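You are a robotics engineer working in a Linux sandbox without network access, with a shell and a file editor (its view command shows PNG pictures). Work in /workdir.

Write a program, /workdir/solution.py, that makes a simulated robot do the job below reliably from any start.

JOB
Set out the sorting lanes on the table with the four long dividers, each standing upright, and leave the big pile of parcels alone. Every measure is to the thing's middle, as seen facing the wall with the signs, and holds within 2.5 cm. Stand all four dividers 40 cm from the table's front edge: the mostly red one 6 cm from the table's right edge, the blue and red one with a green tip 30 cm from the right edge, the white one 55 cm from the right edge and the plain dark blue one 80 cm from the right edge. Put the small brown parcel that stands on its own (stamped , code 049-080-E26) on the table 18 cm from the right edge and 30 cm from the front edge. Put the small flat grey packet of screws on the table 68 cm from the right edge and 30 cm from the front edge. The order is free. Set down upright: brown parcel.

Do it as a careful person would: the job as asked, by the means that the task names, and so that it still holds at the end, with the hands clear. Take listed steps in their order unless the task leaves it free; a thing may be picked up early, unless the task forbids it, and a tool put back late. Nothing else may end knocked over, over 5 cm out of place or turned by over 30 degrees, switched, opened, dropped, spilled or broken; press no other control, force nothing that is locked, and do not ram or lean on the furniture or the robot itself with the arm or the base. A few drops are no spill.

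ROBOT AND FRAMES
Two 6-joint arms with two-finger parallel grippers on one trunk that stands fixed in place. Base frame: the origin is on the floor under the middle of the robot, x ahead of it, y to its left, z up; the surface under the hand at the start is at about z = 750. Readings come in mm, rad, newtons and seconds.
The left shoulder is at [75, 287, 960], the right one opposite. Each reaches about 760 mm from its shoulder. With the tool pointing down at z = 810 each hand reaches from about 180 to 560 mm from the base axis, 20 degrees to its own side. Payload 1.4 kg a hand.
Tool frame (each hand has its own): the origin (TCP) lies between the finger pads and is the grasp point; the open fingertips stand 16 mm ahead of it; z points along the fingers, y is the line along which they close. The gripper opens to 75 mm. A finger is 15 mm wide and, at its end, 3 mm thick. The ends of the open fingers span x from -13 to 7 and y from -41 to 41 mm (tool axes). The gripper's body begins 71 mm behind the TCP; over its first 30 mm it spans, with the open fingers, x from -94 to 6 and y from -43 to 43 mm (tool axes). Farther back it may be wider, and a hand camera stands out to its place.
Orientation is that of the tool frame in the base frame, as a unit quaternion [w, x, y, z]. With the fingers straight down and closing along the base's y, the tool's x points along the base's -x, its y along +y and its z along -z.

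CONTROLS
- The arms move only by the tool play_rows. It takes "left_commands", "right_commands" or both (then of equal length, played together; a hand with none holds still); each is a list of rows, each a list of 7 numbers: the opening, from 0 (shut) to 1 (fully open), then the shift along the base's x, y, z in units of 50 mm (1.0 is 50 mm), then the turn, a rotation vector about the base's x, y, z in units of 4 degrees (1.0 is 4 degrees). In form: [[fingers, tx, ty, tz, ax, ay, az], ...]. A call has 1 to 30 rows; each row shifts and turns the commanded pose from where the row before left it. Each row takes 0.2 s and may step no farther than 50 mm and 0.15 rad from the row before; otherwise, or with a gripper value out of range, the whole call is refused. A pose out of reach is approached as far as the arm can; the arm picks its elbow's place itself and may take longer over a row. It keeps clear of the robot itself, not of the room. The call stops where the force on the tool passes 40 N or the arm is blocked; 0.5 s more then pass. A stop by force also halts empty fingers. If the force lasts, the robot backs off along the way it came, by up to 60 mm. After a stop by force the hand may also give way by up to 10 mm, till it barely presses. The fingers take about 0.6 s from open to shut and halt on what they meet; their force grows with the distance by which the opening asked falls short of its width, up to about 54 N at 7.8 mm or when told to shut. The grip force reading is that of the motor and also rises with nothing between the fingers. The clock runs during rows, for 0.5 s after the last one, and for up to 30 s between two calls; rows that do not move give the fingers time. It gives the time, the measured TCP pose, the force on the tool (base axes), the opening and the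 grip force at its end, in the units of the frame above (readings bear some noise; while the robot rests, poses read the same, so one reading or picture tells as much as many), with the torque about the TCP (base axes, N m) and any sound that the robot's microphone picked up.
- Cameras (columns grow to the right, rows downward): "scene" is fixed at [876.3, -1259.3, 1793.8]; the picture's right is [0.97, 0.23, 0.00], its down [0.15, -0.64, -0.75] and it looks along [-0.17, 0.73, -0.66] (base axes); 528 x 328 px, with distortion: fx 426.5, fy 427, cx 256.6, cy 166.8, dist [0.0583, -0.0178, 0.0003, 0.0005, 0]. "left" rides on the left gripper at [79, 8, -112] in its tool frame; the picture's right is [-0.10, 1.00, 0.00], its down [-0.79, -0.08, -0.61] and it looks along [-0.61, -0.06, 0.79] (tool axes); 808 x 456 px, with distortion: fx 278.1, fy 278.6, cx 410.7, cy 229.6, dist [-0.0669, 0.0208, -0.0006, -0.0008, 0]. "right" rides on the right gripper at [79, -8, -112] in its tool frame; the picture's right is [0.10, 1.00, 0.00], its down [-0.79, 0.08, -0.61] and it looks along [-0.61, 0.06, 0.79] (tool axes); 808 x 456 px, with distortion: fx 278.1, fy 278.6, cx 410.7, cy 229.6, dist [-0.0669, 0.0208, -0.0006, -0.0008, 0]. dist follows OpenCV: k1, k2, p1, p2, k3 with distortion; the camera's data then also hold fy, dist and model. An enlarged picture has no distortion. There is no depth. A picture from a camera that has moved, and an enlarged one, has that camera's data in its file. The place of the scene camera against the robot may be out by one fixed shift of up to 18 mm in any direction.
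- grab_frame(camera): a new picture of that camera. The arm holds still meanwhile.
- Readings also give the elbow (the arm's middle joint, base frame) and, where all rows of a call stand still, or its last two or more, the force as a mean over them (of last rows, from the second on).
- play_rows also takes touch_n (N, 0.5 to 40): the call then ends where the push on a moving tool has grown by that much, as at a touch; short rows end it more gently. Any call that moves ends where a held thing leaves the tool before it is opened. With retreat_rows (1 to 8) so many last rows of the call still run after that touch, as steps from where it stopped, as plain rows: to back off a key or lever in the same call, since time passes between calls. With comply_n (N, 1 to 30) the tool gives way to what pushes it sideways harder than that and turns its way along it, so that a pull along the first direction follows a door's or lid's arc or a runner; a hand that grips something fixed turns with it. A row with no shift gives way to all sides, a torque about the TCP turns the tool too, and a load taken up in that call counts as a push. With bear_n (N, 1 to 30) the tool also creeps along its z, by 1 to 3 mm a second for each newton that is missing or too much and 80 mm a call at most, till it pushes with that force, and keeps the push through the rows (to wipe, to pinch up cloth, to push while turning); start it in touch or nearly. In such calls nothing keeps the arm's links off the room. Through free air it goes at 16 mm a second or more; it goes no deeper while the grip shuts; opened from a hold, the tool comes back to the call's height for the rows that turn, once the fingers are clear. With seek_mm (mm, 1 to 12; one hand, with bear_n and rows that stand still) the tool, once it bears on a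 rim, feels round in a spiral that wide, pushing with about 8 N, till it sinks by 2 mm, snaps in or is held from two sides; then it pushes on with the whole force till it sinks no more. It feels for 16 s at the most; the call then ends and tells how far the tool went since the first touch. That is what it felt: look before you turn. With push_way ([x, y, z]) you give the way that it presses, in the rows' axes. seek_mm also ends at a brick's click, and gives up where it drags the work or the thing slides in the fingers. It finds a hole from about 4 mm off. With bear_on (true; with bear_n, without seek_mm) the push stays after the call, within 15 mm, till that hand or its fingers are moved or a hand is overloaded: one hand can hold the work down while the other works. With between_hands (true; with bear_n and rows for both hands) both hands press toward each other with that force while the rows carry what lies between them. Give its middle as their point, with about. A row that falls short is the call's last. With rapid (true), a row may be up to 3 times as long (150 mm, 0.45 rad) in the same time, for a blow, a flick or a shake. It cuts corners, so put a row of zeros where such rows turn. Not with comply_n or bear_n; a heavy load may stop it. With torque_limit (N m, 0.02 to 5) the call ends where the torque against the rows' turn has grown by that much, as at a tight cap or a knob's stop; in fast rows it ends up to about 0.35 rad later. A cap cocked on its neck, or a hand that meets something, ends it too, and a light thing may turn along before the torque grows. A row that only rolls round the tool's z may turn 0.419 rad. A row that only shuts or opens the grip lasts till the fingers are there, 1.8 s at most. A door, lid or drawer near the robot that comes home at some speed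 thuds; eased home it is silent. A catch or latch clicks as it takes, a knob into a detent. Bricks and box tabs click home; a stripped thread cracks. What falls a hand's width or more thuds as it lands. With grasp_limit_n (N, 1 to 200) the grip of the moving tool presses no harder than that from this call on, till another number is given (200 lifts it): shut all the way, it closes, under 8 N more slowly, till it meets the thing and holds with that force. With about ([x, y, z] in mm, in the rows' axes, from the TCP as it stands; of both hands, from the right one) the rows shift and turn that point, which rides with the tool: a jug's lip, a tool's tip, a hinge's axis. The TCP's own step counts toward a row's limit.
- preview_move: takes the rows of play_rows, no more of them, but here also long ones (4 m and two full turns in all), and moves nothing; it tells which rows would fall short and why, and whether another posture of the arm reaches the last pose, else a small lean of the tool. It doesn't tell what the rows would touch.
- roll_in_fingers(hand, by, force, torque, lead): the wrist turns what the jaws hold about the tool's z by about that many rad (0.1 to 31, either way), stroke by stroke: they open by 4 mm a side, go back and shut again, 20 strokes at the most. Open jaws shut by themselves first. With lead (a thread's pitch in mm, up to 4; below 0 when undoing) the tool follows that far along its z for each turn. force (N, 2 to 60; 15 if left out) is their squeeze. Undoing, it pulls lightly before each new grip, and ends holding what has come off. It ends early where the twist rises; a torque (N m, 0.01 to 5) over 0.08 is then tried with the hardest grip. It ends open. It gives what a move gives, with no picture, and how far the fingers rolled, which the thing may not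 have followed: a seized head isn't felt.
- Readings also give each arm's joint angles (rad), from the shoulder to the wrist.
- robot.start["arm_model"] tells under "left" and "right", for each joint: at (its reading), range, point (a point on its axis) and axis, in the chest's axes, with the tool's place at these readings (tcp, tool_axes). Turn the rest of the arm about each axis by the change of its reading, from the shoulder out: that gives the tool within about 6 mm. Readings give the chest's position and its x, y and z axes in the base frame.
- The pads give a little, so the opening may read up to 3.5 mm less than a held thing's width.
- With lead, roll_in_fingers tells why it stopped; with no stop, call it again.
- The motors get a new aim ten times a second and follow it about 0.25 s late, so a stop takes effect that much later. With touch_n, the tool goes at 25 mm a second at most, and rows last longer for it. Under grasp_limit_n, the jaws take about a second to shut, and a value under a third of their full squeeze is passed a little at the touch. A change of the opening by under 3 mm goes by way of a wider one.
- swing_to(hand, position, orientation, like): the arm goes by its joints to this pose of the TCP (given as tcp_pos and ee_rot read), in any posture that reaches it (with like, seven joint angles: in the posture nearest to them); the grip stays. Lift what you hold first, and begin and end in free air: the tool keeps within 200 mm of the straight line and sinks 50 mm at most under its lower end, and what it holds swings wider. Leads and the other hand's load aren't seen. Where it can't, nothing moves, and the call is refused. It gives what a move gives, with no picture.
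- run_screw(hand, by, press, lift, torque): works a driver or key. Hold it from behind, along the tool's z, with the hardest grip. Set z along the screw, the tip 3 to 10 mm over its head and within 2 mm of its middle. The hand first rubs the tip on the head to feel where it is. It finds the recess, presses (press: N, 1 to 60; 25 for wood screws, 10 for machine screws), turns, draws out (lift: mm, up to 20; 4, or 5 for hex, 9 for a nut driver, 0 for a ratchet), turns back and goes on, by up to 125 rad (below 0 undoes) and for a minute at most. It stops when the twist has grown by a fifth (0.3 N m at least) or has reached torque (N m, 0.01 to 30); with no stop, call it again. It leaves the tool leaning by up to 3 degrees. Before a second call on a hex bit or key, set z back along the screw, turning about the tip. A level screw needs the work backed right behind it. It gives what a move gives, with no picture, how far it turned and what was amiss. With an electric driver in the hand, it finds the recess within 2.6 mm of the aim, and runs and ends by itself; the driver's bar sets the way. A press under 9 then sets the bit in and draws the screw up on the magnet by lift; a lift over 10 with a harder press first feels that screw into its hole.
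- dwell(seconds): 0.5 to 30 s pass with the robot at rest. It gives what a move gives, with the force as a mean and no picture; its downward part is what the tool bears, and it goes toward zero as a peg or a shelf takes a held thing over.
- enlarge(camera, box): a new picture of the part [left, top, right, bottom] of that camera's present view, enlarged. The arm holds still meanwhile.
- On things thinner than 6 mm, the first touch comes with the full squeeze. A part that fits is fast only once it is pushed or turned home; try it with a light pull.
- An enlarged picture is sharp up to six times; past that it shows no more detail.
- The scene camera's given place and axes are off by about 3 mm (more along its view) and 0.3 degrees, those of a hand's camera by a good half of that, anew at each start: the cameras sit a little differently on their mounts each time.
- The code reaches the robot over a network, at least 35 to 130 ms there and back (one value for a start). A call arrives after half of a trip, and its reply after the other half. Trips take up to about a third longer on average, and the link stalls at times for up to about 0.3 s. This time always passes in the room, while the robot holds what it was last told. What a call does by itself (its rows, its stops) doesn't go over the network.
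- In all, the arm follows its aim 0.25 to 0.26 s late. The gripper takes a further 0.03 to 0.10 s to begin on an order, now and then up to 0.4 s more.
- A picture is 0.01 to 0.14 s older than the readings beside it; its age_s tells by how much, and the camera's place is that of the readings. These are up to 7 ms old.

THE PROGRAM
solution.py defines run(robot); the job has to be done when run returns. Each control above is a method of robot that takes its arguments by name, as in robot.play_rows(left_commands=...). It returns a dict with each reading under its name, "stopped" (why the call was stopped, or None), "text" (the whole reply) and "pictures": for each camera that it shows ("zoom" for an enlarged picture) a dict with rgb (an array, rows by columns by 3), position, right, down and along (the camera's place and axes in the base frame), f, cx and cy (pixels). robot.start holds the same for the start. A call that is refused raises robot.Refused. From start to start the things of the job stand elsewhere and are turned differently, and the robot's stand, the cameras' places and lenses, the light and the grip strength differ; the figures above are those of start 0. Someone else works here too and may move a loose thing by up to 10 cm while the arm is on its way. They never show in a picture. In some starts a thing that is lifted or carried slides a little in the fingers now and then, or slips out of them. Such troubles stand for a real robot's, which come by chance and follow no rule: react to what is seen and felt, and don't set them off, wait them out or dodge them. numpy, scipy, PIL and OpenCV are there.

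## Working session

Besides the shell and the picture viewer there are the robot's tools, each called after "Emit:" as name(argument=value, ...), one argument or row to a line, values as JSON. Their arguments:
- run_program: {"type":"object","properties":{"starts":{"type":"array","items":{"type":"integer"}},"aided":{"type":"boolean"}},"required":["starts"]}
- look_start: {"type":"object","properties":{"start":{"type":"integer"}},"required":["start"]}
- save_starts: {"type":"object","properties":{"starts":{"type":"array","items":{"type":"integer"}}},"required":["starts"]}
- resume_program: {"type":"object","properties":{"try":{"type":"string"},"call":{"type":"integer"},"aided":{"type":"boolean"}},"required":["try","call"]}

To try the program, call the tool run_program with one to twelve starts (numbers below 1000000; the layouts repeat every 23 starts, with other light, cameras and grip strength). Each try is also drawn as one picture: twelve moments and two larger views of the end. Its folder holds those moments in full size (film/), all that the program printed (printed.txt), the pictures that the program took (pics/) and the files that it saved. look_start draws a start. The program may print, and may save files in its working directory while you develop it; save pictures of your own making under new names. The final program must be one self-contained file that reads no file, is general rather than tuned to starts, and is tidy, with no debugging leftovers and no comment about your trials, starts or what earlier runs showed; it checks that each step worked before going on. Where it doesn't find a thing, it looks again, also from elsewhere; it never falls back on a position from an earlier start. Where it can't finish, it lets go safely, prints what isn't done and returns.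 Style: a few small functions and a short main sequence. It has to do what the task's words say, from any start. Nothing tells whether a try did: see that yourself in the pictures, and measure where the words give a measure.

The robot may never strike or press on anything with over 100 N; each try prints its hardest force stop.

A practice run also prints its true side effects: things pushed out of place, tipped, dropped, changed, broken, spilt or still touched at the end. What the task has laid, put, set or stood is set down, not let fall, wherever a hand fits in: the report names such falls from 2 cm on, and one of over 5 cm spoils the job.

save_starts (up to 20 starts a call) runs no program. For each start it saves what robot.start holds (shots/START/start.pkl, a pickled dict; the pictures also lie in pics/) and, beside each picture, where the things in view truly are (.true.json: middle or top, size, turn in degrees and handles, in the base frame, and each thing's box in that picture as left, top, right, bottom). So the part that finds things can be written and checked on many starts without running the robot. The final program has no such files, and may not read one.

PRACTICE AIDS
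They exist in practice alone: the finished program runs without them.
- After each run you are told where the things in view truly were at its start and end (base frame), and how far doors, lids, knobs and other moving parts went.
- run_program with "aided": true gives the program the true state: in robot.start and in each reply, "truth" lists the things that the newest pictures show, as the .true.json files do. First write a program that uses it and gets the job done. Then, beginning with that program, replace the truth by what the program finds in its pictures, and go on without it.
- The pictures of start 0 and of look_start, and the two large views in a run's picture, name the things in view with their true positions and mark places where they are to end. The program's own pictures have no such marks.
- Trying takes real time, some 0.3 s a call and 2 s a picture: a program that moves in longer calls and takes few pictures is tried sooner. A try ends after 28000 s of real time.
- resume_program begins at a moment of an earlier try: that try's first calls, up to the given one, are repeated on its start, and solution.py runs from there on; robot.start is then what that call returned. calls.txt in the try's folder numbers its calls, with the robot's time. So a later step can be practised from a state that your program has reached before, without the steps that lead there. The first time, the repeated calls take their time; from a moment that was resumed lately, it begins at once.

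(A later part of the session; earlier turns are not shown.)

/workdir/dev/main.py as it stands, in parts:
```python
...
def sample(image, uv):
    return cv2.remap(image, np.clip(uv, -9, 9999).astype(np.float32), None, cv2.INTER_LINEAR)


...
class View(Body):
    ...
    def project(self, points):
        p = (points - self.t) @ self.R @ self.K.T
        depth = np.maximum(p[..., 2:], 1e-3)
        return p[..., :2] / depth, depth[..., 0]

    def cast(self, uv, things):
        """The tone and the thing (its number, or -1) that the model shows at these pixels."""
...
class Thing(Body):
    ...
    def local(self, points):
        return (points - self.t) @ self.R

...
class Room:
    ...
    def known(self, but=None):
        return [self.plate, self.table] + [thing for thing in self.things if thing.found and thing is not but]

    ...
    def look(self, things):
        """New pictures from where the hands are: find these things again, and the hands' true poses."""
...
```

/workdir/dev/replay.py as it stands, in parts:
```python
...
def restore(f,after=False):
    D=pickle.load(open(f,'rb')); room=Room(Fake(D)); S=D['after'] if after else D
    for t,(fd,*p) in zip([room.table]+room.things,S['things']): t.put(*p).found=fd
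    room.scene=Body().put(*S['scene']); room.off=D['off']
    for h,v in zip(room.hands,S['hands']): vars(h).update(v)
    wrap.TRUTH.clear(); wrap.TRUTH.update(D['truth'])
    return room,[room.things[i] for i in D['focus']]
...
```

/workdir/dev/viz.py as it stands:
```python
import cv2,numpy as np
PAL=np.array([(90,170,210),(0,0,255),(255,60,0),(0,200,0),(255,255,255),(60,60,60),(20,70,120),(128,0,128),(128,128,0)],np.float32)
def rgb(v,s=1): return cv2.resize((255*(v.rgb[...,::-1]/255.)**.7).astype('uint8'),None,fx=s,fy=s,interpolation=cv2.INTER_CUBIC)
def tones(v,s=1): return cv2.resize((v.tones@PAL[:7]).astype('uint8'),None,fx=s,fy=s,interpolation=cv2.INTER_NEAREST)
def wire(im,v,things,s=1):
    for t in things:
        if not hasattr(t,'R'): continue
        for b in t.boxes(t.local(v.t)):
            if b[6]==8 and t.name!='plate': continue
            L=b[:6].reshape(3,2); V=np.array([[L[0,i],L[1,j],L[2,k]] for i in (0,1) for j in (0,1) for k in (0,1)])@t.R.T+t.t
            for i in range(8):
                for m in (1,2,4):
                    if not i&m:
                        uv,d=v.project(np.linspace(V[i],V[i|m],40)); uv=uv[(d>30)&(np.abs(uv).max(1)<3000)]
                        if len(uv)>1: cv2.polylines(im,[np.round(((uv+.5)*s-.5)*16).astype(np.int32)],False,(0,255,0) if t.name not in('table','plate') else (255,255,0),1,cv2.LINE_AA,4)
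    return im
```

```bash
cd /workdir && sed -n 330,760p dev/main.py
```

```text
    def play(self, shift, spin, count, **options):
        row = [self.opening / OPEN, *(np.array(shift) / 50 / count), *(np.degrees(spin) / 4 / count)]
        reply = self.robot.play_rows(**{self.side + "_commands": [[float(value) for value in row]] * count}, **options)
        self.read(reply)
        return not reply["stopped"]

    def way(self, t, R):
        return t - self.t, Rotation.from_matrix((self.R if R is None else R) @ self.R.T).as_rotvec()

    def move(self, t, R=None, pace=40, **options):
        """One straight move, at about `pace` mm a row; false if it was stopped on the way."""
        shift, spin = self.way(t, R)
        count = int(min(30, 1 + max(np.linalg.norm(shift), 330 * np.linalg.norm(spin)) / pace))
        return self.play(shift, spin, count, **options)

    def go(self, t, R, within=3.0, pace=40):
        """Move, and make up for what the soft joints leave over. Where the hand is held up, it stops pushing."""
        for pushes, most in enumerate((30, 15, 15, 15), 1):
            moved = self.move(t, R, pace)
            miss, twist = map(np.linalg.norm, self.way(t, R))
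            if moved and miss > most:
                self.move(self.t - pushes * (t - self.t), pace=pace)
            if not moved or miss > most or miss < within and twist < 0.02:
                break
        return miss < 10

    def touch_down(self, depth=20):
        self.move(self.t - (0, 0, depth), pace=4, touch_n=8)

    def jaws(self, opening, **options):
        self.opening = opening
        self.play((0, 0, 0), (0, 0, 0), 2, **options)

    def rise(self, z=SAFE_Z):
        if self.t[2] < z - 5:
            self.move(np.array([*self.t[:2], z]), pace=25)

    def perch(self, x=270, y=260, z=1010, pitch=5):
        """Go to a place high above the table, from where the camera sees much of it."""
        self.rise(920)
        self.opening = OPEN
        self.move(np.array([x, self.sign * y, z]), tool(pitch))


class Room:
    """What is known of the table and of the things on it, and the means to look at them."""

    def __init__(self, robot):
        self.robot, self.hands = robot, [Hand(robot, "right"), Hand(robot, "left")]
        self.plate = Thing("base plate", [(-100, 170, -440, 440, 790, 860, UNKNOWN)]).put(turn(), (0, 0, 0))
        self.table = Thing("table", [(-2, 1200, 1, 1700, -2.5, -2, WOOD)],
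                           [(-1.8, 1200, 1.2, 1700, -40, -2.5, UNKNOWN), (900, 1300, -20, 1800, -40, 1, UNKNOWN),
                            (-20, 1300, 1200, 1800, -40, 1, UNKNOWN), (330, 1100, 1230, 1700, 0, 500, UNKNOWN)])
        green = divider("green-tipped divider", (170, BLUE), (308, RED), (360, GREEN))
        red = divider("red divider", (284, RED), (360, BLUE))
        blue, white = divider("blue divider", (360, BLUE)), divider("white divider", (360, WHITE))
        self.parcel = Thing("parcel", [(-33, 58, -28, 28, 39, 40, WHITE)],
                            [(-65, 65, -33, 33, -40, 38.5, BROWN), (-65, 65, -33, 33, 38.5, 39, WOOD)])
        self.packet = Thing("packet", [(-38, 38, -28.5, 28.5, -1, 0, WHITE)])
        self.things = [green, red, blue, white, self.parcel, self.packet]
        self.goals = {red: (400, 60), self.parcel: (300, 180), green: (400, 300), white: (400, 550),
                      self.packet: (300, 680), blue: (400, 800)}

    def known(self, but=None):
        return [self.plate, self.table] + [thing for thing in self.things if thing.found and thing is not but]

    def locate(self, views, thing, reaches=COARSE):
        """Search the table for the thing in each of its postures, and keep the pose that the pictures support best."""
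        others = self.known(but=thing)
        results = [(1.2 * support(views, others, thing)[0], thing.R, thing.t, thing.spread)] if thing.found else []
        evidence = [view.evidence(others) for view in views]
        cells = self.table.local(np.dstack([GRID, GRID[..., 0]]))[..., :2]
        area = ((cells > -30) & (cells < (950, 1200))).all(2)
        if thing.found:
            area &= np.linalg.norm(GRID - thing.t[:2], axis=2) < 160
        for roll, height in {self.parcel: [(0, 40)], self.packet: [(0, 8)]}.get(thing, [(0, 36), (90, 21)]):
            spread = LOOSE_SPREAD if roll else FLAT_SPREAD
            poses = search(views, evidence, area, thing, turn(roll), TABLE_Z + height)
            R, t = max(poses, key=lambda pose: support(views, others, thing.put(*pose)))
            for flip in (0, 180) if thing is self.parcel or roll else (0,):
                fit(views, others + [thing.put(turn(yaw=flip) @ R, t, spread)], [thing], reaches)
                if np.linalg.norm(thing.fix[3:]) < 0.5:
                    results.append((support(views, others, thing)[0], thing.R, thing.t, spread))
        _, R, t, spread = max(results, key=lambda result: result[0], default=(0, R, t, spread))
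        for step in (30, 8) if thing.mirrored else ():
            shifted = [t + R[:, 0] * step * k for k in (0, -1, 1, -2, 2, -3, 3)]
            t = max(shifted, key=lambda t: support(views, others, thing.put(R, t)))
        thing.share = support(views, others, thing.put(R, t, spread))[1]
        thing.found = thing.share > 0.4 or not reaches

    def scene_view(self):
        return View(self.robot.grab_frame(camera="scene")["pictures"]["scene"], SCENE_SPREAD)

    def survey(self):
        """The first look: find the table's edges, the things, and how the cameras truly sit."""
        views = []
        for place in ((230, 480, 975, -15), ()):
            for hand in self.hands:
                hand.perch(*place)
            views += [hand.view() for hand in self.hands]
        self.table.put(turn(), (*table_corner(views[:2], [self.plate]), TABLE_Z))
        self.scene = self.scene_view()
        views.append(self.scene)
        for alone, together in (((), COARSE), (COARSE, FINE)):
            for thing in self.things:
                thing.found = False
            for thing in self.things:
                self.locate(views, thing, alone)
            fit(views, self.known(), views + self.known()[1:], together)
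        for hand, view in zip(self.hands, views[2:]):
            hand.learn(view)

    def look(self, things):
        """New pictures from where the hands are: find these things again, and the hands' true poses."""
        moving = [hand.view() for hand in self.hands]
        views = moving + [self.scene_view().put(self.scene.R, self.scene.t, SCENE_SPREAD)]
        for thing in self.known()[2:]:
            thing.put(thing.R, thing.t, thing.spread)
        fit(views, self.known(), moving + [thing for thing in things if thing.found], COARSE[2:])
        for thing in self.things:
            if thing in things:
                self.locate(views, thing)
            elif thing.found and support(views, self.known(but=thing), thing)[1] < 0.4:
                before = thing.R, thing.t, thing.spread
                self.locate(views, thing)
                if not thing.found:
                    thing.put(*before).found = True
        fit(views, self.known(), moving + [thing for thing in things if thing.found], FINE)
        for hand, view in zip(self.hands, moving):
            hand.learn(view)
        return all(thing.found for thing in things)

    def look_around(self):
        """Look at everything with the hands out of the way, and from other places while something is missing."""
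        for place in ((), (330, 120, 1020, 10), (330, 420, 1020, 10), (430, 260, 1020, 20)):
            for hand in self.hands:
                hand.perch(*place)
            if self.look([thing for thing in self.things if not (place and thing.found)]):
                break

    def goal(self, thing):
        t = self.table.t + self.table.R @ (*self.goals[thing], thing.t[2] - TABLE_Z)
        if thing.mirrored:
            t[0] += np.clip(PLATE[0] + 366 - t[0], 0, 12)
        return t

    def placed(self, thing):
        if not (thing.found and thing.upright):
            return False
        straight = not thing.mirrored or abs(thing.yaw - self.table.yaw) < 4
        return straight and np.abs(self.goal(thing) - thing.t).max() < 10

    def clearance(self, thing, outline):
        """The least gap on the table between this outline and all things but the one."""
        return min((gap(outline, other.outline(other.t, other.yaw)) for other in self.known(but=thing)[2:]), default=np.inf)

    def free(self, thing, t, yaw):
        """Whether the thing can go straight to this pose without coming nearer to the others than it may."""
        gaps = [self.clearance(thing, thing.outline(thing.t + share * (t - thing.t), thing.yaw + share * (yaw - thing.yaw)))
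                for share in np.linspace(0, 1, 20)]
        return min(gaps[1:]) > np.clip(gaps[0] - 2, -12, 4)

    def elbow_room(self, thing, t, R, opening):
        """How near the hand, at this pose, comes to the other things and to the robot's base plate."""
        parts = gripper(opening) + [np.array([(x, y, -95) for x in (55, 100) for y in (-25, 25)])]
        points = np.vstack([(part[:, None] + part).reshape(-1, 3) / 2 for part in parts]) @ R.T + t
        others = [(other.local(points), other.hull) for other in self.known(but=thing) if other is not self.table]
        return min(np.maximum(hull[0::2] - local, local - hull[1::2]).max(1).min() for local, hull in others)

    def choose(self, thing, opening, spots, poses):
        """A hand, and the first of the spots whose poses are well within its reach and clear of the other things."""
        options = []
        for rank, spot in enumerate(spots):
            clear = min(self.elbow_room(thing, t, R, opening) for t, R in poses(spot))
            for hand in self.hands:
                stretch = min(hand.stretch(np.array([*t[:2], z]), R) for t, R in poses(spot) for z in (t[2], SAFE_Z + 20))
                options.append(((min(clear, stretch, 6), -rank, stretch), hand, spot))
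        return max(options, key=lambda option: option[0])[1:]


def gap(one, other):
    """The gap between two rectangles along their best separating side; below zero they overlap."""
    axes = np.vstack([np.diff(one[:3], axis=0), np.diff(other[:3], axis=0)])
    axes = axes / np.linalg.norm(axes, axis=1, keepdims=True)
    a, b = one @ axes.T, other @ axes.T
    return np.maximum(a.min(0) - b.max(0), b.min(0) - a.max(0)).max()


def straddle(room, hand, thing, grip, opening):
    """Bring the open fingers down beside the thing, to the pose that grip() gives for it as it now lies."""
    hand.jaws(opening, grasp_limit_n=200)
    height, low, clear = SAFE_Z + 20, False, min(room.elbow_room(thing, *grip(), opening), 0)
    for _ in range(7):
        t, R = grip()
        hand.go(np.array([*t[:2], height]), R)
        if not room.look([thing]) or room.elbow_room(thing, *grip(), opening) < clear - 5:
            break
        t, R = grip()
        near = np.linalg.norm((t - hand.t)[:2]) < 12
        if near and low and hand.go(np.array([*t[:2], height]), R, 1.0):
            hand.move(t, R, pace=10, touch_n=14)
            if hand.t[2] < t[2] + 22 and hand.go(t, R) and room.look([thing]) and np.abs(grip()[0] - hand.t).max() < 10:
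                return True
            near = False
        height, low = t[2] + 60 if near else SAFE_Z, near
        hand.rise(height)
    return False


def carry(room, thing):
    """Pick the parcel or the packet up, only just off the table if the way is free, and set it down at its place."""
    def grip():
        return thing.t + (0, 0, 15), tool(10, thing.yaw)

    hand, _ = room.choose(thing, OPEN, [None], lambda _: [grip(), (room.goal(thing), tool(10))])
    if not straddle(room, hand, thing, grip, OPEN):
        return
    if thing is room.packet:
        # The fingertips must get under the bag's seam, so they go down to the table.
        hand.touch_down()
    hand.jaws(0, grasp_limit_n=18)
    if hand.width > 30:
        lift = np.array([0, 0, 16 if room.free(thing, room.goal(thing), room.table.yaw) else 100])
        spin = turn(yaw=room.table.yaw - thing.yaw)
        t, R = room.goal(thing) + spin @ (hand.t - thing.t), spin @ hand.R
        if hand.go(hand.t + lift, hand.R, pace=10) and hand.go(t + lift, R, pace=15):
            hand.go(t - (0, 0, 1), R, pace=8)
    hand.jaws(OPEN)


def next_leg(room, board):
    """The next pose on a standing divider's way: straight for its place, else ahead or sideways first."""
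    miss, yaw = room.goal(board) - board.t, board.yaw + np.clip(room.table.yaw - board.yaw, -8, 8)
    if np.abs(miss).max() < 5 and abs(room.table.yaw - board.yaw) < 2:
        return None
    near_end = board.t - turn(yaw=board.yaw) @ (366, 0, 0)
    if abs(near_end[1]) > PLATE[1] - 20 and abs(board.t[1] + miss[1]) < PLATE[1] - 60:
        short = PLATE[0] + 22 - near_end[0]
        miss = short * np.array([1, 0.25 * np.sign(near_end[1]), 0]) if short > 8 else np.array([max(miss[0], 0), miss[1], 0])
    for way in (miss, miss * (1, 0, 0), miss * (0, 1, 0)):
        leg = way * min(1, LEG / max(np.linalg.norm(way), 1))
        if (way is miss or np.linalg.norm(leg) > 5) and room.free(board, board.t + leg, yaw):
            return board.t + leg, yaw
    return None


def drag(hand, board, t, yaw):
    """One leg with the board between the fingers. It follows lengthwise, and its far end sideways, only while
    a twist of the hand wedges it; so each leg ahead or back also swings the far end a little."""
    held = (hand.t - board.t) @ turn(yaw=board.yaw)
    ahead, aside, _ = (t - board.t) @ turn(yaw=board.yaw)
    far = aside + 366 * np.radians(yaw - board.yaw)
    swing = np.copysign(max(abs(far) * (abs(far) > 8), max(0.25 * abs(ahead), 6) * (abs(ahead) > 4)), far)
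    yaw += np.degrees((swing - far) / 366)
    twist = np.sign(swing) * np.clip(3.2 + 2.8 * (hand.width - 5.9), 3, 9)
    hand.move(hand.t, tool(CAGE_PITCH, board.yaw + twist), pace=8)
    place = t + turn(yaw=yaw) @ (held[0], held[1], min(hand.t[2], CAGE_Z) - t[2])
    hand.move(place, tool(CAGE_PITCH, yaw + twist), pace=12)
    board.put(turn(yaw=yaw), t)


def slide(room, board):
    """Slide a standing divider between nearly shut fingers, which hold it upright without squeezing the thin board."""
    def pose(along, t, yaw):
        return t + turn(yaw=yaw) @ (along, 0, CAGE_Z - t[2]), tool(CAGE_PITCH, yaw)

    ends = (board.t, board.yaw), (room.goal(board), room.table.yaw)
    hand, along = room.choose(board, 30, range(-120, -300, -20), lambda along: [pose(along, *end) for end in ends])
    if not straddle(room, hand, board, lambda: pose(along, board.t, board.yaw), 30):
        return
    for _ in range(3):
        hand.jaws(14)
        hand.jaws(CAGE_GAP)
        if hand.width < CAGE_GAP:
            break
    for _ in range(10):
        leg, held = next_leg(room, board), (hand.t - board.t) @ turn(yaw=board.yaw)
        if leg is None or abs(held[1]) > 15 or abs(held[0] - along) > 60:
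            break
        drag(hand, board, *leg)
        if not (room.look([board]) and board.upright):
            break
    hand.move(hand.t, tool(CAGE_PITCH, board.yaw), pace=8)
    hand.jaws(30)


def lying_frame(board):
    """The axes of a lying divider: along it away from the robot, to its left, and up from its face."""
    along, up = board.R[:, 0] * np.sign(board.R[0, 0]), board.R[:, 1] * np.sign(board.R[2, 1])
    return np.array([along, np.cross(up, along), up]).T


def free_lane(room, board):
    """Where a lying divider can be stood up, between the things to the right and left of its near end:
    it lands beyond its foot, and the hand leans out beyond its top edge."""
    near_end = board.t - 366 * lying_frame(board)[:, 0]
    spans = [(other.t[1], other.outline(other.t, other.yaw)[:, 1]) for other in room.known(but=board)[2:]]
    right, left = (95, 160) if board.R[1, 2] > 0 else (160, 95)
    least = max([span.max() + right for y, span in spans if y < near_end[1]] + [room.table.t[1] + 95])
    most = min([span.min() - left for y, span in spans if y > near_end[1]] + [room.table.t[1] + 1000])
    y = np.clip(board.t[1], least + 5, most - 5) if least + 10 < most else (least + most) / 2
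    return np.array([max(room.goal(board)[0], PLATE[0] + 390), y, LYING_Z])


def lay_out(room, board):
    """Take a fallen divider across its width, draw it onto the table and lay it flat in a free lane."""
    def pose(along, side, roll, outward):
        # The jaws are hardly wider than the board: one finger goes down beside it first, and the hand rolls about that.
        frame = lying_frame(board)
        R = frame @ tool(15, 0, -side * roll)
        tip = board.t + frame @ (along, side * (OPEN / 2 + outward), -10)
        tip[2] = max(tip[2], TABLE_Z + 4)
        return tip - R @ (0, side * OPEN / 2, 16), R

    def bring(x, z, roll=0, slope=0):
        frame = turn(roll, -slope, room.table.yaw)
        return hand.go((x, lane[1], z) + frame @ held, frame @ grip, pace=10)

    lane = free_lane(room, board)
    spots = [(along, side) for along in range(0, -200, -20) for side in (-1, 1)]
    hand, spot = room.choose(board, OPEN, spots, lambda spot: [pose(*spot, 15, 8), pose(*spot, 0, -6), (lane + (spot[0], 0, 30), tool(15))])
    if not straddle(room, hand, board, lambda: pose(*spot, 15, 8), OPEN):
        return
    hand.go(*pose(*spot, 15, -3), pace=5)
    hand.move(*pose(*spot, 0, -6), pace=8)
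    hand.touch_down()
    hand.jaws(0, grasp_limit_n=14)
    if hand.width > 62 and room.look([board]):
        frame = lying_frame(board)
        near_end = board.t - 366 * frame[:, 0]
        held, face = (hand.t - near_end) @ frame, frame.T @ board.R
        grip = tool(np.degrees(np.arcsin(frame[:, 0] @ hand.R[:, 2])))
        start, end = max(near_end[0], room.table.t[0] - 45), lane[0] - 366
        # An overhanging end plate must pass, square and level, between the table's edge and the robot's base plate.
        done = (bring(start, max(near_end[2] + 5, LYING_Z - 6), slope=np.degrees(frame[2, 0]))
                and any(bring(start, LYING_Z + 14, roll) and bring(end, LYING_Z + 14, roll) for roll in (0, 3, -3))
                and bring(end, LYING_Z - 1))
        if not done:
            hand.touch_down(hand.t[2] - LYING_Z)
        frame = hand.R @ grip.T
        board.put(frame @ face, hand.t + frame @ ((366, 0, 0) - held), LOOSE_SPREAD)
    hand.jaws(OPEN)


def roll_up(room, board):
    """Put a finger under the top edge of a lying divider and roll it onto its feet, between the open fingers."""
    def pose(along, tilt, inward):
        lane, R = turn(yaw=board.yaw), tool(CAGE_PITCH, board.yaw, -side * min(tilt, 48))
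        foot = np.array([*board.t[:2], TABLE_Z]) + lane @ (along, -36 * side, 0)
        top = foot + lane @ turn(-side * tilt) @ (0, -21 * side, 72)
        return top + R @ (0, -15 * side, 3) - lane @ (0, inward * side, 0), R

    side = np.sign(board.R[1, 2])
    hand, along = room.choose(board, 36, range(0, -200, -20), lambda along: [pose(along, 90, -28), pose(along, 0, 8)])
    if not straddle(room, hand, board, lambda: pose(along, 90, -28), 36):
        return
    hand.touch_down()
    skim = hand.t[2] + 5
    if all(hand.go(np.array([*t[:2], skim]), R, 2.0, pace=6) for t, R in (pose(along, 90, -28), pose(along, 90, 5))):
        if all(hand.move(*pose(along, tilt, 8), pace=8) for tilt in (75, 60, 45, 30, 15, 0)):
            board.put(turn(yaw=board.yaw), (board.t[0], board.t[1] - 65 * side, TABLE_Z + 36))


def next_step(room, thing):
    """What can be done now to bring the thing nearer to its place, if anything."""
    if not thing.found or room.placed(thing):
        return None
    if not thing.mirrored:
        return carry if room.clearance(thing, thing.outline(room.goal(thing), room.table.yaw)) > 25 else None
    if thing.upright:
        return slide if next_leg(room, thing) else None
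    near_end = thing.t - 366 * lying_frame(thing)[:, 0]
    settled = near_end[0] > max(room.table.t[0], PLATE[0]) + 8 and abs(thing.t[2] - LYING_Z) < 8
    return roll_up if settled and abs(free_lane(room, thing)[1] - thing.t[1]) < 15 and abs(thing.yaw) < 8 else lay_out


def run(robot):
    room = Room(robot)
    room.survey()
    tries = dict.fromkeys(room.goals, 0)
    while True:
        steps = [(thing, next_step(room, thing)) for thing in room.goals if tries[thing] < 7]
        thing, step = next(((thing, step) for thing, step in steps if step), (None, None))
        if not step:
            break
        tries[thing] += 1
        step(room, thing)
        for hand in room.hands:
            hand.rise()
        room.look_around()
    for thing in room.goals:
        if not room.placed(thing):
            print(f"Not done: the {thing.name} is not at its place.")
```

```bash
cd /workdir && cat dev/wrap.py dev/x2.py dev/brief.py dev/replay.py dev/sheet.py; cat dev/t10.py dev/t11.py
```

```text
"""Debug wrapper: logs what the program does against the truth (aided runs only)."""
import sys,time,pickle,os,traceback; sys.path.insert(0,'/workdir/dev')
import numpy as np, cv2
import main
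from main import *
np.set_printoptions(precision=0,suppress=True,linewidth=200)
LOG=None; TRUTH={}; N=[0]
def log(*a): print(*a,file=LOG,flush=True)
class Proxy:
    def __init__(s,r): s.r=r; s.start=r.start; s.Refused=r.Refused; s.pics={}
    def __getattr__(s,k):
        f=getattr(s.r,k)
        def g(**kw):
            rep=f(**kw); N[0]+=1
            if k=='grab_frame':
                s.pics[kw['camera']]=rep['pictures'][kw['camera']]
                TRUTH[kw['camera']]=rep.get('truth') or []
            elif rep.get('stopped'): log('      STOP',N[0],'touch' if 'as much as was asked' in rep['stopped'] else rep['stopped'][:150])
            if k!='grab_frame':
                s.last=rep
                for l in rep['text'].split('\n'):
                    if 'sound' in l.lower() or 'heard' in l.lower(): log('      SOUND',l)
            return rep
        return g
def true(thing):
    key={'parcel':'parcel','packet':'screw packet','green-tipped divider':'green-tipped divider'}.get(thing.name,'divider')
    c=[t for T in TRUTH.values() for t in T if t['name']==key and 'centre' in t]
    return min(c,key=lambda t:np.linalg.norm(t['centre']-thing.t)) if c else None
def desc(room,t):
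    tr=true(t); s=f"{t.name[:5]} {t.t} {t.yaw:.1f} sh{getattr(t,'share',0):.2f}{'' if t.found else ' LOST'}{'' if t.upright else ' LYING'}"
    if tr: s+=f" e{t.t-room.off-tr['centre']} ey{(t.yaw-tr['yaw']-(90 if t.mirrored else 0)+90)%180-90:.1f} tilt{tr['tilt']}"
    return s
def patch(obj,name,after=None,before=None):
    f=getattr(obj,name)
    def g(*a,**k):
        if before: before(*a,**k)
        r=f(*a,**k)
        if after: after(r,*a,**k)
        return r
    setattr(obj,name,g)
def a_survey(r,room):
    room.off=np.zeros(3); e=[t.t-true(t)['centre'] for t in room.things if true(t)]
    if e: room.off=np.median(e,0)*[1,1,0]
    log('survey table',room.table.t,f'{room.table.yaw:.2f}','off',room.off); [log('  ',desc(room,t)) for t in room.things]
def hd(h):
    y=heading(h.R[:,1])%180-90; return f"{h.side[0]} {np.array2string(h.t,precision=1)} y{y:.1f} w{h.width:.1f}"
def state(room):
    return dict(things=[(t.found,t.R,t.t,t.spread) for t in [room.table]+room.things],scene=(room.scene.R,room.scene.t),off=room.off,
      hands=[{k:v for k,v in vars(h).items() if k!='robot'} for h in room.hands])
BEFORE=[None]
def b_look(room,things): BEFORE[0]=state(room)
def a_look(r,room,things):
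    os.makedirs('looks',exist_ok=True)
    pickle.dump(dict(BEFORE[0],focus=[room.things.index(t) for t in things],pics=room.robot.pics,truth=TRUTH,after=state(room)),open(f'looks/{N[0]:03d}.pkl','wb'))
    for t,(fd,R,p,sp) in zip(room.things,BEFORE[0]['things'][1:]):
        if t not in things and np.abs(t.t-p).max()>6: log('   MOVED',p,desc(room,t))
    if len(things)==1:
        h=min(room.hands,key=lambda h:h.t[2]); log(f'  look#{N[0]}',desc(room,things[0]),'|',hd(h))
    else:
        log(f'look#{N[0]}', ' '.join(f"{t.name[:3]}{(room.goal(t)-t.t)[:2]}{'' if t.found else 'LOST'}{'' if t.upright else 'LYING'}" for t in things))
        for t in things:
            tr=true(t)
            if tr and np.abs(t.t-room.off-tr['centre']).max()>7: log('   BAD',desc(room,t))
def a_move(r,h,t,R=None,*a,**k):
    if VERBOSE and h.t[2]<870 or 'touch_n' in k: log(f'    move#{N[0]}',np.array(t),'err',h.t-t,'T' if 'touch_n' in k else '','F',np.array(h.robot.last[h.side+'_wrist_force']),f'w{h.width:.1f}')
VERBOSE=False
def run(robot,body=None):
    global LOG; LOG=open('log.txt','w'); t0=time.time()
    patch(Room,'survey',a_survey); patch(Room,'look',a_look,b_look); patch(Hand,'move',a_move)
    patch(Hand,'jaws',lambda r,h,o,**k: o<10 and log('    jaws',o,'->',hd(h)))
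    for n in ('slide','carry','lay_out','roll_up'):
        if hasattr(main,n): patch(main,n,before=lambda room,thing,n=n: log(n.upper(),thing.name,'goal',room.goal(thing)))
    try: (body or main.run)(Proxy(robot))
    except Exception: log(traceback.format_exc()); raise
    log(f'done {time.time()-t0:.0f}s')
"""Only the righting of a fallen divider."""
import sys,pickle; sys.path.insert(0,'/workdir/dev')
import wrap,main
from main import *
SPY=[False]
def spy(r,h,t,R=None,*a,**k):
    if SPY[0] and a==() and k.get('pace')==8 or SPY[0] and a==(6,):
        h.robot.grab_frame(camera=h.side); h.robot.grab_frame(camera='scene'); tr=wrap.true(SPY[0])
        wrap.log('      spy',wrap.N[0],tr and (tr['centre'],tr['tilt'],tr['yaw']))
def body(robot):
    wrap.VERBOSE=True
    room=Room(robot); room.survey()
    b=[t for t in room.things if not t.upright][0]; wrap.log('top',b.R[:,2].round(2).tolist(),'lane',free_lane(room,b))
    rolls=0
    for k in range(4):
        step=main.next_step(room,b)
        if b.upright or not step or rolls>1: break
        SPY[0]=b if step is main.roll_up else False; rolls+=bool(SPY[0])
        step(room,b); SPY[0]=False
        for h in room.hands: h.rise()
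        room.look_around(); wrap.log('NOW',wrap.desc(room,b))
def run(robot): wrap.run(robot,body)
"""Short digest of a run's log."""
import sys,re,glob
for d in sorted(glob.glob(f'/workdir/runs/{sys.argv[1]}_start*'),key=lambda d:int(d.split('start')[-1])):
    try: L=open(d+'/log.txt').read().split('\n')
    except OSError: continue
    out=[];n=0
    for l in L:
        if re.match('SLIDE|CARRY|LAY_|ROLL_',l):
            if out: out[-1]+=f':{n}'
            out.append(l.split()[0][:2].lower()+'-'+l.split()[1][:4]);n=0
        elif l.startswith('  look'): n+=1
    if out: out[-1]+=f':{n}'
    odd=[l.strip()[:110] for l in L if re.search('MOVED|STOP|SOUND|BAD|LOST|Error|Refused',l) and 'touch' not in l]
    print(d.split('/')[-1],' '.join(out),L[-2][:20]); [print('     ',o) for o in odd[:int(sys.argv[2]) if len(sys.argv)>2 else 4]]
import sys,pickle,glob; sys.path.insert(0,'/workdir/dev')
import wrap,main
from main import *
from viz import *
from sheet import sheet
class Fake:
    def __init__(s,D): s.D=D; s.start={f'{k}_{n}':v for k in('left','right') for n,v in dict(width=75,ee_rot=[1,0,0,0],tcp_pos=[0,0,0]).items()}
    def grab_frame(s,camera): return dict(pictures={camera:s.D['pics'][camera]})
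def restore(f,after=False):
    D=pickle.load(open(f,'rb')); room=Room(Fake(D)); S=D['after'] if after else D
    for t,(fd,*p) in zip([room.table]+room.things,S['things']): t.put(*p).found=fd
    room.scene=Body().put(*S['scene']); room.off=D['off']
    for h,v in zip(room.hands,S['hands']): vars(h).update(v)
    wrap.TRUTH.clear(); wrap.TRUTH.update(D['truth'])
    return room,[room.things[i] for i in D['focus']]
def dots(v,things,reach=3):
    im=rgb(v)
    for t in things:
        P,n,f=match_edges(v,things,t,reach)
        for a,b in zip(v.project(P)[0],f):
            cv2.line(im,tuple(np.round(a).astype(int)),tuple(np.round(b).astype(int)),(255,0,255),1); cv2.circle(im,tuple(np.round(a).astype(int)),2,(0,255,0),-1)
    return im
if __name__=='__main__':
    room,focus=restore(sys.argv[1]); ims=[]; f0=main.fit; k=int(sys.argv[2])
    def fit(views,things,free,reaches):
        if len(free)==1 and free[0] in things: return f0(views,things,free,reaches)
        for r in reaches:
            ims.append(dots(views[k],things,r)); f0(views,things,free,[r])
            print(r,[ (v.fix[:3].round(),np.degrees(v.fix[3:]).round(1).tolist()) for v in free if v not in things],[wrap.desc(room,t) for t in focus[:1]])
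    main.fit=fit; room.look(focus); [print(wrap.desc(room,t)) for t in focus]
    sheet(ims[:6],'v/a.png',3,640,1)
import sys,cv2,numpy as np
def sheet(files,out,cols=3,w=528,gamma=0.75):
    ims=[]
    for f in files:
        im=cv2.imread(f) if isinstance(f,str) else f
        im=cv2.resize(im,(w,int(round(im.shape[0]*w/im.shape[1]))),interpolation=cv2.INTER_AREA if im.shape[1]>w else cv2.INTER_CUBIC)
        im=(255*(im/255.)**gamma).astype('uint8')
        if isinstance(f,str): cv2.putText(im,f.split('/')[-1][:-4],(4,14),0,0.45,(0,255,255),1)
        ims.append(im)
    rows=[]
    for i in range(0,len(ims),cols):
        r=ims[i:i+cols]; h=max(a.shape[0] for a in r)
        r=np.hstack([np.pad(a,((0,h-a.shape[0]),(0,0),(0,0))) for a in r])
        rows.append(np.pad(r,((0,0),(0,cols*w-r.shape[1]),(0,0))))
    cv2.imwrite(out,np.vstack(rows))
if __name__=='__main__':
    sheet(sys.argv[3:],'/workdir/v/a.png',int(sys.argv[1]),int(sys.argv[2]))
import sys,pickle,glob; sys.path.insert(0,'/workdir/dev')
from replay import *
def rect(v,t,side,s=2):
    X,Z=np.meshgrid(np.arange(-380,380,1/s)*-side,np.arange(45,-45,-1/s))
    P=np.dstack([X,np.full(X.shape,2.5*side),Z])@t.R.T+t.t
    return sample(v.rgb,v.project(P)[0])[...,::-1]
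if __name__=='__main__':
    ims=[]
    for f in sys.argv[2:]:
        room,_=restore(f); V=[]; f0=main.fit
        def fit(views,*a): V[:]=views; return f0(views,*a)
        main.fit=fit; room.look([]); main.fit=f0
        t=room.things[int(sys.argv[1])]
        for v in V:
            e=t.local(v.t)
            if abs(e[1])/np.linalg.norm(e)>.3:
                im=rect(v,t,np.sign(e[1])); m=np.median(im[30:150,200:1300],(0,1))
                ims.append(np.clip((im/m-1)*350+128,0,255).astype('uint8'))
    cv2.imwrite('v/a.png',np.vstack(ims))
import sys,pickle,glob; sys.path.insert(0,'/workdir/dev')
from replay import *
ims=[];zs=[]
for s in (19,21,44):
    C=pickle.load(open(f'runs/029_start{s}/close.pkl','rb'))
    for c in C[:2]:
        v=View(c['pic'],HAND_SPREAD).put(c['R'],c['t']); R,t=c['b']
        ax=R[:,0]*np.sign(R[0,0]); n=R[:,1]*np.sign(R[2,1]); u=np.cross(n,ax)
        X,Z=np.meshgrid(np.arange(-380,380,1/1.5),np.arange(45,-45,-1/1.2))
        im=sample(v.rgb,v.project(t+X[...,None]*ax+Z[...,None]*u+2.5*n)[0])[...,::-1]; m=np.median(im[20:90,600:1050],(0,1))
        ims.append(np.clip((im/m-1)*450+128,0,255).astype('uint8'))
    zs.append(cv2.resize(C[2]['zoom']['zoom']['rgb'][...,::-1],(380,220),interpolation=cv2.INTER_AREA))
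cv2.imwrite('v/a.png',np.vstack(ims+[np.hstack(zs)]))
```

```bash
cd /workdir && ls runs | tail -22; for s in 58 27; do echo == $s; cut -c1-190 runs/033_start$s/log.txt | grep -v spy | head -90; done
```

```text
028_start5
028_start6
028_start7
028_start8
028_start9
029_start19
029_start21
029_start44
030_start12
030_start19
030_start21
030_start4
031_start12
031_start19
031_start21
031_start4
032_start19
033_start19
033_start21
033_start27
033_start42
033_start58
== 58
survey table [ 218. -463.  750.] -0.13 off [ 1. -3. -0.]
   green [545. -14. 786.] -0.2 sh0.92 e[-2. -0.  0.] ey-0.2 tilt0
   red d [ 434. -243.  758.] -2.4 sh0.73 LYING e[ 0. -1. -1.] ey87.6 tilt90
   blue  [704. 503. 786.] -0.3 sh0.71 e[ 1. -0.  0.] ey-0.3 tilt0
   white [556. 208. 786.] -0.3 sh0.90 e[0. 0. 0.] ey-0.3 tilt0
   parce [ 398. -162.  790.] 0.5 sh0.73 e[-4.  0. -0.] ey1.5 tilt0
   packe [494. 340. 758.] -27.5 sh0.74 e[-0.  1. -0.] ey-0.5 tilt0
top [-0.04, -1.0, -0.0] lane [ 618. -295.  771.]
LAY_OUT red divider goal [ 618. -404.  758.]
  look#15 red d [ 434. -243.  758.] -2.3 sh0.84 LYING e[-0. -1. -1.] ey87.7 tilt90 | r [ 290.  -250.1  894.4] y-2.2 w74.9
    move#16 [ 289. -250.  839.] err [ 2. -2.  0.]  F [1. 0. 3.] w74.9
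  look#19 red d [ 434. -244.  760.] -2.4 sh0.82 LYING e[-0. -2.  1.] ey87.6 tilt90 | r [ 290.5 -252.2  839.4] y-1.9 w74.9
    move#20 [ 289. -252.  839.] err [-1.  1. -1.]  F [1. 1. 3.] w74.9
    move#21 [ 289. -252.  839.] err [-1.  1. -2.]  F [ 5. -1.  1.] w74.9
    move#22 [ 289. -252.  839.] err [ 0. -0. -1.]  F [2. 0. 0.] w74.9
    move#23 [ 289. -252.  839.] err [ 0. -0. -1.]  F [ 2.  1. -1.] w74.9
    move#24 [ 289. -252.  781.] err [ 2. -0.  4.] T F [-0. -1.  2.] w74.9
    move#25 [ 289. -252.  781.] err [ 1. -1.  1.]  F [-0.  1.  3.] w74.9
  look#28 red d [ 434. -243.  761.] -2.6 sh0.84 LYING e[-0. -1.  2.] ey87.4 tilt90 | r [ 289.4 -252.4  782.6] y-1.8 w74.9
    move#29 [ 290. -241.  781.] err [ -0. -11.   1.]  F [-0. -0.  2.] w74.9
    move#30 [ 290. -241.  781.] err [ -0. -11.   1.]  F [ 1. -0.  1.] w74.9
    move#31 [ 290. -241.  781.] err [ -0. -11.   1.]  F [ 2. -0.  2.] w74.9
    move#32 [ 290. -241.  781.] err [ -0. -11.   1.]  F [ 0. -0.  2.] w74.9
    move#33 [ 290. -232.  773.] err [-2.  2. -1.]  F [-4. -3.  1.] w74.9
    move#34 [ 288. -229.  752.] err [ 0.  0. 20.] T F [-2. -1.  1.] w74.9
    jaws 0 -> r [ 288.2 -229.9  771.7] y-2.8 w0.0
look#43 gre[  74. -149.] red[ 185. -179.]LYING blu[ -84. -167.] whi[  64. -122.] par[ 116. -137.] pac[  25. -123.]
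NOW red d [ 433. -224.  758.] -9.8 sh0.85 LYING e[-0. -1. -2.] ey80.2 tilt90
LAY_OUT red divider goal [ 618. -404.  758.]
  look#49 red d [ 433. -225.  758.] -9.7 sh0.85 LYING e[-0. -2. -2.] ey80.3 tilt90 | r [ 287.6 -214.9  893.6] y-9.5 w74.9
    move#50 [ 288. -214.  839.] err [1. 1. 2.]  F [0. 0. 2.] w74.9
  look#53 red d [ 434. -225.  758.] -9.8 sh0.84 LYING e[ 0. -2. -2.] ey80.2 tilt90 | r [ 288.8 -212.   841.5] y-9.1 w74.9
    move#54 [ 289. -214.  839.] err [-3. -0. -3.]  F [-0.  0.  1.] w74.9
    move#55 [ 289. -214.  839.] err [-0. -0. -1.]  F [-2.  0. -0.] w74.9
    move#56 [ 289. -214.  779.] err [ 3. -0.  4.] T F [0. 1. 2.] w74.9
    move#57 [ 289. -214.  779.] err [2. 0. 3.]  F [-0. -1. -0.] w74.9
    move#58 [ 289. -214.  779.] err [ 2. -0.  3.]  F [-0.  0.  2.] w74.9
    move#59 [ 289. -214.  779.] err [ 2. -0.  3.]  F [ 0. -0.  2.] w74.9
    move#60 [ 289. -214.  779.] err [ 2. -0.  3.]  F [-0.  0.  2.] w74.9
  look#63 red d [ 434. -225.  758.] -9.9 sh0.87 LYING e[ 1. -2. -2.] ey80.1 tilt90 | r [ 290.2 -213.7  782.2] y-9.3 w74.9
    move#64 [ 291. -202.  779.] err [-4. -2. -2.]  F [-3. -2.  1.] w74.9
    move#65 [ 291. -202.  779.] err [1. 1. 1.]  F [-3. -2. -0.] w74.9
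    move#66 [ 293. -194.  770.] err [0. 1. 2.]  F [-4. -3.  6.] w74.9
    move#67 [ 293. -193.  751.] err [-0.  0. 19.] T F [-4. -3.  6.] w74.9
    jaws 0 -> r [ 295.7 -195.2  771.2] y-10.3 w0.0
    move#70 [ 296. -195.  875.] err [-4. -1. -9.]  F [ 0. -1. -2.] w74.9
look#76 gre[  74. -149.] red[ 184. -178.]LYING blu[ -84. -167.] whi[  63. -122.] par[ 100. -153.] pac[  25. -123.]
NOW red d [ 434. -225.  758.] -10.0 sh0.85 LYING e[-0. -2. -2.] ey80.0 tilt90
LAY_OUT red divider goal [ 618. -404.  758.]
  look#82 red d [ 434. -226.  758.] -10.0 sh0.85 LYING e[ 0. -2. -2.] ey80.0 tilt90 | r [ 310.1 -218.1  894.7] y-9.5 w74.9
    move#83 [ 309. -218.  839.] err [ 1. -1.  0.]  F [ 1. -1.  2.] w74.9
  look#86 red d [ 435. -227.  758.] -10.0 sh0.85 LYING e[ 0. -3. -2.] ey80.0 tilt90 | r [ 310.4 -217.8  838.7] y-9.4 w74.9
    move#87 [ 310. -219.  839.] err [-1.  1. -1.]  F [-0.  0.  2.] w74.9
    move#88 [ 310. -219.  839.] err [-0.  0. -1.]  F [ 4. -0.  0.] w74.9
    move#89 [ 310. -219.  779.] err [ 1. -1.  1.] T F [1. 1. 4.] w74.9
    move#90 [ 310. -219.  779.] err [-0.  0. -0.]  F [-0. -1.  2.] w74.9
  look#93 red d [ 435. -226.  758.] -10.1 sh0.86 LYING e[ 1. -2. -2.] ey79.9 tilt90 | r [ 308.5 -217.5  779.2] y-9.5 w74.9
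    move#94 [ 312. -206.  779.] err [-3.  1. -2.]  F [-3. -1.  0.] w74.9
    move#95 [ 312. -206.  779.] err [-1.  0. -1.]  F [-2. -1.  1.] w74.9
    move#96 [ 314. -198.  770.] err [ 2. -2.  0.]  F [-3. -4.  2.] w74.9
      STOP 97 touch
    move#97 [ 315. -200.  750.] err [-0.  0. 14.] T F [-0. -1.  0.] w74.9
    jaws 0 -> r [ 315.5 -199.4  764.4] y-9.9 w70.7
  look#101 red d [ 436. -223.  758.] -10.2 sh0.87 LYING e[-1. -1. -2.] ey79.8 tilt90 | r [ 315.  -200.1  763.8] y-9.8 w70.7
    move#102 [ 416. -277.  783.] err [-4.  1. -1.]  F [-4.  0. -2.] w70.7
    move#103 [ 416. -277.  783.] err [-0.  0. -1.]  F [ 0.  0. -0.] w70.7
    move#104 [ 416. -277.  795.] err [-1. -1. -4.]  F [-2.  0. -1.] w70.7
    move#105 [ 416. -277.  795.] err [-0.  0. -2.]  F [-2.  1. -2.] w70.7
    move#106 [ 495. -277.  795.] err [2. 0. 8.]  F [-5. -0.  0.] w70.7
    move#107 [ 495. -277.  795.] err [3. 0. 3.]  F [-7.  0.  2.] w70.7
    move#108 [ 495. -277.  795.] err [1. 0. 1.]  F [-1. -0.  0.] w70.7
    move#109 [ 495. -277.  780.] err [ 1. -0.  0.]  F [0. 1. 2.] w70.7
    move#111 [ 496. -277.  875.] err [ -6.  -1. -13.]  F [-2. -1. -2.] w74.9
look#117 gre[  74. -149.] red[   6. -126.]LYING blu[ -84. -167.] whi[  64. -122.] par[ 100. -155.] pac[  25. -123.]
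NOW red d [ 612. -278.  770.] -0.2 sh0.83 LYING e[-5. -1. -1.] ey-0.2 tilt90
ROLL_UP red divider goal [ 618. -404.  770.]
  look#123 red d [ 611. -278.  772.] -0.2 sh0.84 LYING e[-5. -1.  1.] ey-0.2 tilt90 | r [ 570.2 -327.9  896.8] y0.1 w35.9
    move#124 [ 572. -330.  840.] err [ 1. -1.  0.]  F [-5.  3.  2.] w35.9
  look#127 red d [ 611. -277.  774.] 0.4 sh0.73 LYING e[-5.  0.  3.] ey0.4 tilt90 | r [ 571.9 -329.2  840.9] y-1.2 w35.9
    move#128 [ 573. -329.  840.] err [-2.  0. -3.]  F [-8.  4.  1.] w35.9
    move#129 [ 573. -329.  840.] err [ 1. -0.  0.]  F [-7.  3.  0.] w35.9
      STOP 130 touch
    move#130 [ 573. -329.  780.] err [-1.  1.  3.] T F [-5.  2.  0.] w35.9
    move#131 [ 573. -329.  780.] err [ 0.  0. -0.]  F [ 7. -4. -1.] w35.9
  look#134 red d [ 611. -275.  775.] 0.8 sh0.64 LYING e[-5.  2.  4.] ey0.8 tilt90 | r [ 572.5 -330.3  780.5] y0.5 w35.9
      STOP 135 touch
    move#135 [ 573. -330.  760.] err [-0.  0. 20.] T F [ 7. -4. -2.] w35.9
    move#136 [ 573. -327.  786.] err [-3. -1. -5.]  F [-3.  1. -1.] w35.9
    move#137 [ 573. -327.  786.] err [ 1. -1.  2.]  F [-2.  1. -0.] w35.9
    move#138 [ 573. -327.  786.] err [0. 0. 0.]  F [-10.   3.   2.] w35.9
== 27
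survey table [ 168. -564.  750.] -0.12 off [-0. -5. -0.]
   green [628. -74. 786.] -0.0 sh0.81 e[-0.  0.  0.] ey-0.0 tilt0
   red d [ 685. -422.  786.] -0.0 sh0.73 e[-1.  0.  0.] ey-0.0 tilt0
   blue  [375.  89. 800.] -42.1 sh0.62 LYING e[ 85. -71.  -1.] ey-42.1 tilt77
   white [652.  79. 786.] -0.1 sh0.65 e[ 0. -0.  0.] ey-0.1 tilt0
   parce [ 347. -265.  790.] 2.4 sh0.65 e[-3. -0. -0.] ey2.4 tilt0
   packe [432. 192. 758.] 74.5 sh0.64 e[ 1.  3. -0.] ey-0.5 tilt0
top [0.67, 0.74, -0.05] lane [570. 337. 771.]
LAY_OUT blue divider goal [570. 235. 800.]
  look#16 blue  [298. 159. 796.] -41.3 sh0.82 LYING e[ 8.  0. -5.] ey-41.3 tilt77 | l [304.1 168.3 893. ] y-43.5 w75.0
look#22 gre[ -59. -190.] red[-117.  -83.] blu[272.  76.]LYING whi[-82. -95.] par[ 121. -120.] pac[ 38. -76.]
   BAD blue  [298. 159. 797.] -41.2 sh0.80 LYING e[ 7. -1. -4.] ey-41.2 tilt77
NOW blue  [298. 159. 797.] -41.2 sh0.80 LYING e[ 7. -1. -4.] ey-41.2 tilt77
LAY_OUT blue divider goal [570. 235. 797.]
  look#29 blue  [296. 162. 800.] -41.2 sh0.85 LYING e[ 5.  2. -1.] ey-41.2 tilt77 | l [301.9 175.2 893.8] y-47.5 w75.0
    move#31 [303. 178. 869.] err [ 1.  1. -1.]  F [-0. -1.  2.] w75.0
  look#34 blue  [297. 161. 800.] -41.2 sh0.86 LYING e[ 6.  2. -1.] ey-41.2 tilt77 | l [303.5 179.8 868.2] y-48.2 w75.0
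    move#35 [303. 178. 869.] err [-1.  1. -3.]  F [3. 1. 0.] w75.0
    move#36 [303. 178. 869.] err [-2.  1. -3.]  F [-1.  0. -2.] w75.0
    move#37 [303. 178. 869.] err [ 0. -0.  1.]  F [ 0.  1. -2.] w75.0
    move#38 [303. 178. 809.] err [ 4. -0.  6.] T F [1. 0. 2.] w75.0
    move#39 [303. 178. 809.] err [-1. -0. -2.]  F [-5. -0.  1.] w75.0
  look#42 blue  [297. 160. 799.] -41.1 sh0.90 LYING e[ 6.  1. -2.] ey-41.1 tilt77 | l [303.  178.7 808.2] y-48.5 w75.0
    move#43 [296. 170. 812.] err [-1. -1. -2.]  F [ 6.  2. -2.] w75.0
    move#44 [290. 161. 805.] err [-0.  1.  0.]  F [-1.  1.  1.] w75.0
    move#45 [290. 162. 785.] err [ 2. -1.  2.] T F [-3.  1.  3.] w75.0
    jaws 0 -> l [290.9 161.2 787.1] y-44.0 w70.8
  look#49 blue  [293. 162. 797.] -37.3 sh0.93 LYING e[ 7.  2. -1.] ey-39.3 tilt76 | l [290.4 159.5 790.4] y-43.7 w70.8
    move#50 [481. 334. 833.] err [-2. -1. -0.]  F [-2. -0.  2.] w70.8
    move#51 [481. 334. 833.] err [-0.  1.  0.]  F [2. 0. 0.] w70.8
    move#52 [488. 334. 778.] err [2. 2. 2.]  F [-6. -0.  1.] w70.8
    move#53 [488. 334. 778.] err [ 1. -0. -0.]  F [-5. -0. -0.] w70.8
    move#54 [568. 334. 778.] err [-6.  0.  3.]  F [-7. -0.  1.] w69.9
    move#55 [568. 334. 778.] err [4. 0. 1.]  F [ 0. -0.  1.] w69.9
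    move#56 [568. 334. 778.] err [ 3. -0.  0.]  F [-2.  0.  1.] w69.9
    move#57 [568. 334. 778.] err [-2. -1. -4.]  F [-12.  -0.  -0.] w69.9
    move#58 [568. 334. 763.] err [0. 0. 7.]  F [-9. -0.  4.] w69.9
    move#59 [568. 334. 763.] err [0. 0. 7.]  F [5. 1. 6.] w69.9
    move#60 [568. 334. 763.] err [0. 0. 7.]  F [6. 0. 8.] w69.9
    move#61 [568. 334. 763.] err [ 0. -0.  6.]  F [ 0. -1. 10.] w69.9
    move#63 [569. 334. 875.] err [ -4.  -1. -37.]  F [-8. -0. -2.] w75.0
look#69 gre[ -59. -190.] red[-117.  -82.] blu[  4. -99.]LYING whi[-83. -95.] par[ 121. -119.] pac[ 37. -76.]
NOW blue  [566. 334. 771.] 1.3 sh0.86 LYING e[1. 3. 0.] ey0.3 tilt90
ROLL_UP blue divider goal [570. 235. 771.]
  look#75 blue  [566. 334. 769.] 1.4 sh0.69 LYING e[ 1.  3. -2.] ey0.4 tilt90 | l [544.2 384.7 894.9] y0.9 w35.9
    move#76 [546. 386. 840.] err [1. 1. 2.]  F [3. 2. 2.] w35.9
  look#79 blue  [566. 334. 769.] 1.3 sh0.72 LYING e[ 1.  3. -2.] ey0.3 tilt90 | l [547.  385.6 842.6] y0.2 w35.9
    move#80 [546. 386. 840.] err [-2. -1. -5.]  F [ 0. -1.  0.] w35.9
    move#81 [546. 386. 840.] err [-1. -1. -3.]  F [ 9.  6. -1.] w35.9
    move#82 [546. 386. 840.] err [-1.  0. -4.]  F [-0. -0. -2.] w35.9
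    move#83 [546. 386. 840.] err [-1. -0. -1.]  F [ 7.  4. -2.] w35.9
    move#84 [546. 386. 780.] err [ 3.  2. 13.] T F [4. 3. 1.] w35.9
    move#85 [546. 386. 780.] err [0. 1. 1.]  F [-5. -3.  2.] w35.9
  look#88 blue  [565. 334. 772.] 1.3 sh0.70 LYING e[0. 3. 1.] ey0.3 tilt90 | l [546.7 385.  782.5] y1.2 w35.9
      STOP 89 touch
    move#89 [547. 385. 762.] err [-2. -2. 14.] T F [ 0.  1. -1.] w35.9
    move#90 [545. 386. 781.] err [-2. -1. -4.]  F [11.  7. -2.] w35.9
    move#91 [545. 386. 781.] err [-2. -1. -2.]  F [-2. -2. -2.] w35.9
    move#92 [545. 386. 781.] err [ 0. -0.  1.]  F [ 2.  1. -1.] w35.9
    move#93 [546. 353. 781.] err [1. 4. 3.]  F [ 6.  5. -2.] w35.9
    move#94 [546. 353. 781.] err [0. 1. 0.]  F [1. 2. 0.] w35.9
    move#95 [546. 342. 798.] err [ 0. -1. -1.]  F [ 7.  5. -2.] w35.9
    move#96 [546. 330. 813.] err [2. 1. 0.]  F [ 5.  3. -1.] w35.9
    move#97 [547. 313. 824.] err [-2.  0.  1.]  F [ 6.  4. -2.] w35.9
    move#98 [547. 293. 828.] err [ 0.  1. -1.]  F [ 6.  2. -2.] w35.9
    move#99 [548. 273. 826.] err [-1. -1.  0.]  F [ 5.  0. -2.] w35.9
    move#100 [548. 254. 819.] err [-1.  1.  4.]  F [-4.  1. -1.] w35.9
    move#101 [547. 255. 875.] err [ 1. -1. -6.]  F [-4.  1. -2.] w35.9
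look#107 gre[ -59. -190.] red[-117.  -82.] blu[  3. -28.] whi[-83. -94.] par[ 121. -120.] pac[ 37. -75.]
NOW blue  [566. 263. 786.] 1.8 sh0.73 e[1. 1. 0.] ey-0.2 tilt180
done 275s
```

```bash
cd /workdir && cat > dev/t14.py <<'EOF'
"""Average rectified faces of the standing plain dividers."""
import sys,pickle,glob; sys.path.insert(0,'/workdir/dev')
from replay import *
def face(room,v,t,side,sx=4,sz=1.5):
    X,Z=np.meshgrid(np.arange(-356,357,sx)*-side,np.arange(33,-33.1,-sz))
    P=np.dstack([X,np.full(X.shape,2.5*side),Z])@t.R.T+t.t
    uv,d=v.project(P); im=sample(v.rgb,uv)
    K=room.known(); ok=(v.cast(uv.reshape(-1,2),K)[1]==K.index(t)).reshape(X.shape)
    ok&=(uv>2).all(2)&(uv<np.array(v.rgb.shape[1::-1])-3).all(2)&(d>30)
    tone=int(t.parts[0,6]); ok&=sample(v.tones[...,tone].copy(),uv)>0.3
    res=np.linalg.norm(np.gradient(uv,axis=0),axis=2)/sz
    return im,ok,res
def views(f):
    room,_=restore(f); V=[]; f0=main.fit
    def fit(views,*a): V[:]=views; return f0(views,*a)
    main.fit=fit; room.look([]); main.fit=f0
    return room,V
if __name__=='__main__':
    out=[]
    fs=sorted(glob.glob('runs/028_*/looks/*.pkl'))[int(sys.argv[1])::8]
    for f in fs:
        try: room,V=views(f)
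        except Exception as e: print(f,e); continue
        for k in (2,3):
            t=room.things[k]
            for v in V[:2]:
                e=t.local(v.t)
                if abs(e[1])>40 and t.upright:
                    im,ok,res=face(room,v,t,np.sign(e[1]))
                    if (ok&(res>0.35)).mean()>0.1: out.append((f,k,np.sign(e[1]),im,ok,res))
    pickle.dump(out,open(f'v/faces{sys.argv[1]}.pkl','wb')); print(len(fs),len(out))
EOF
(time python3 dev/t14.py 0) 2>&1 | tail -5 & python3 dev/t14.py 4 | tail -3; wait
```

```text
54 180
54 180

real	0m41.435s
user	0m40.300s
sys	0m0.391s
```

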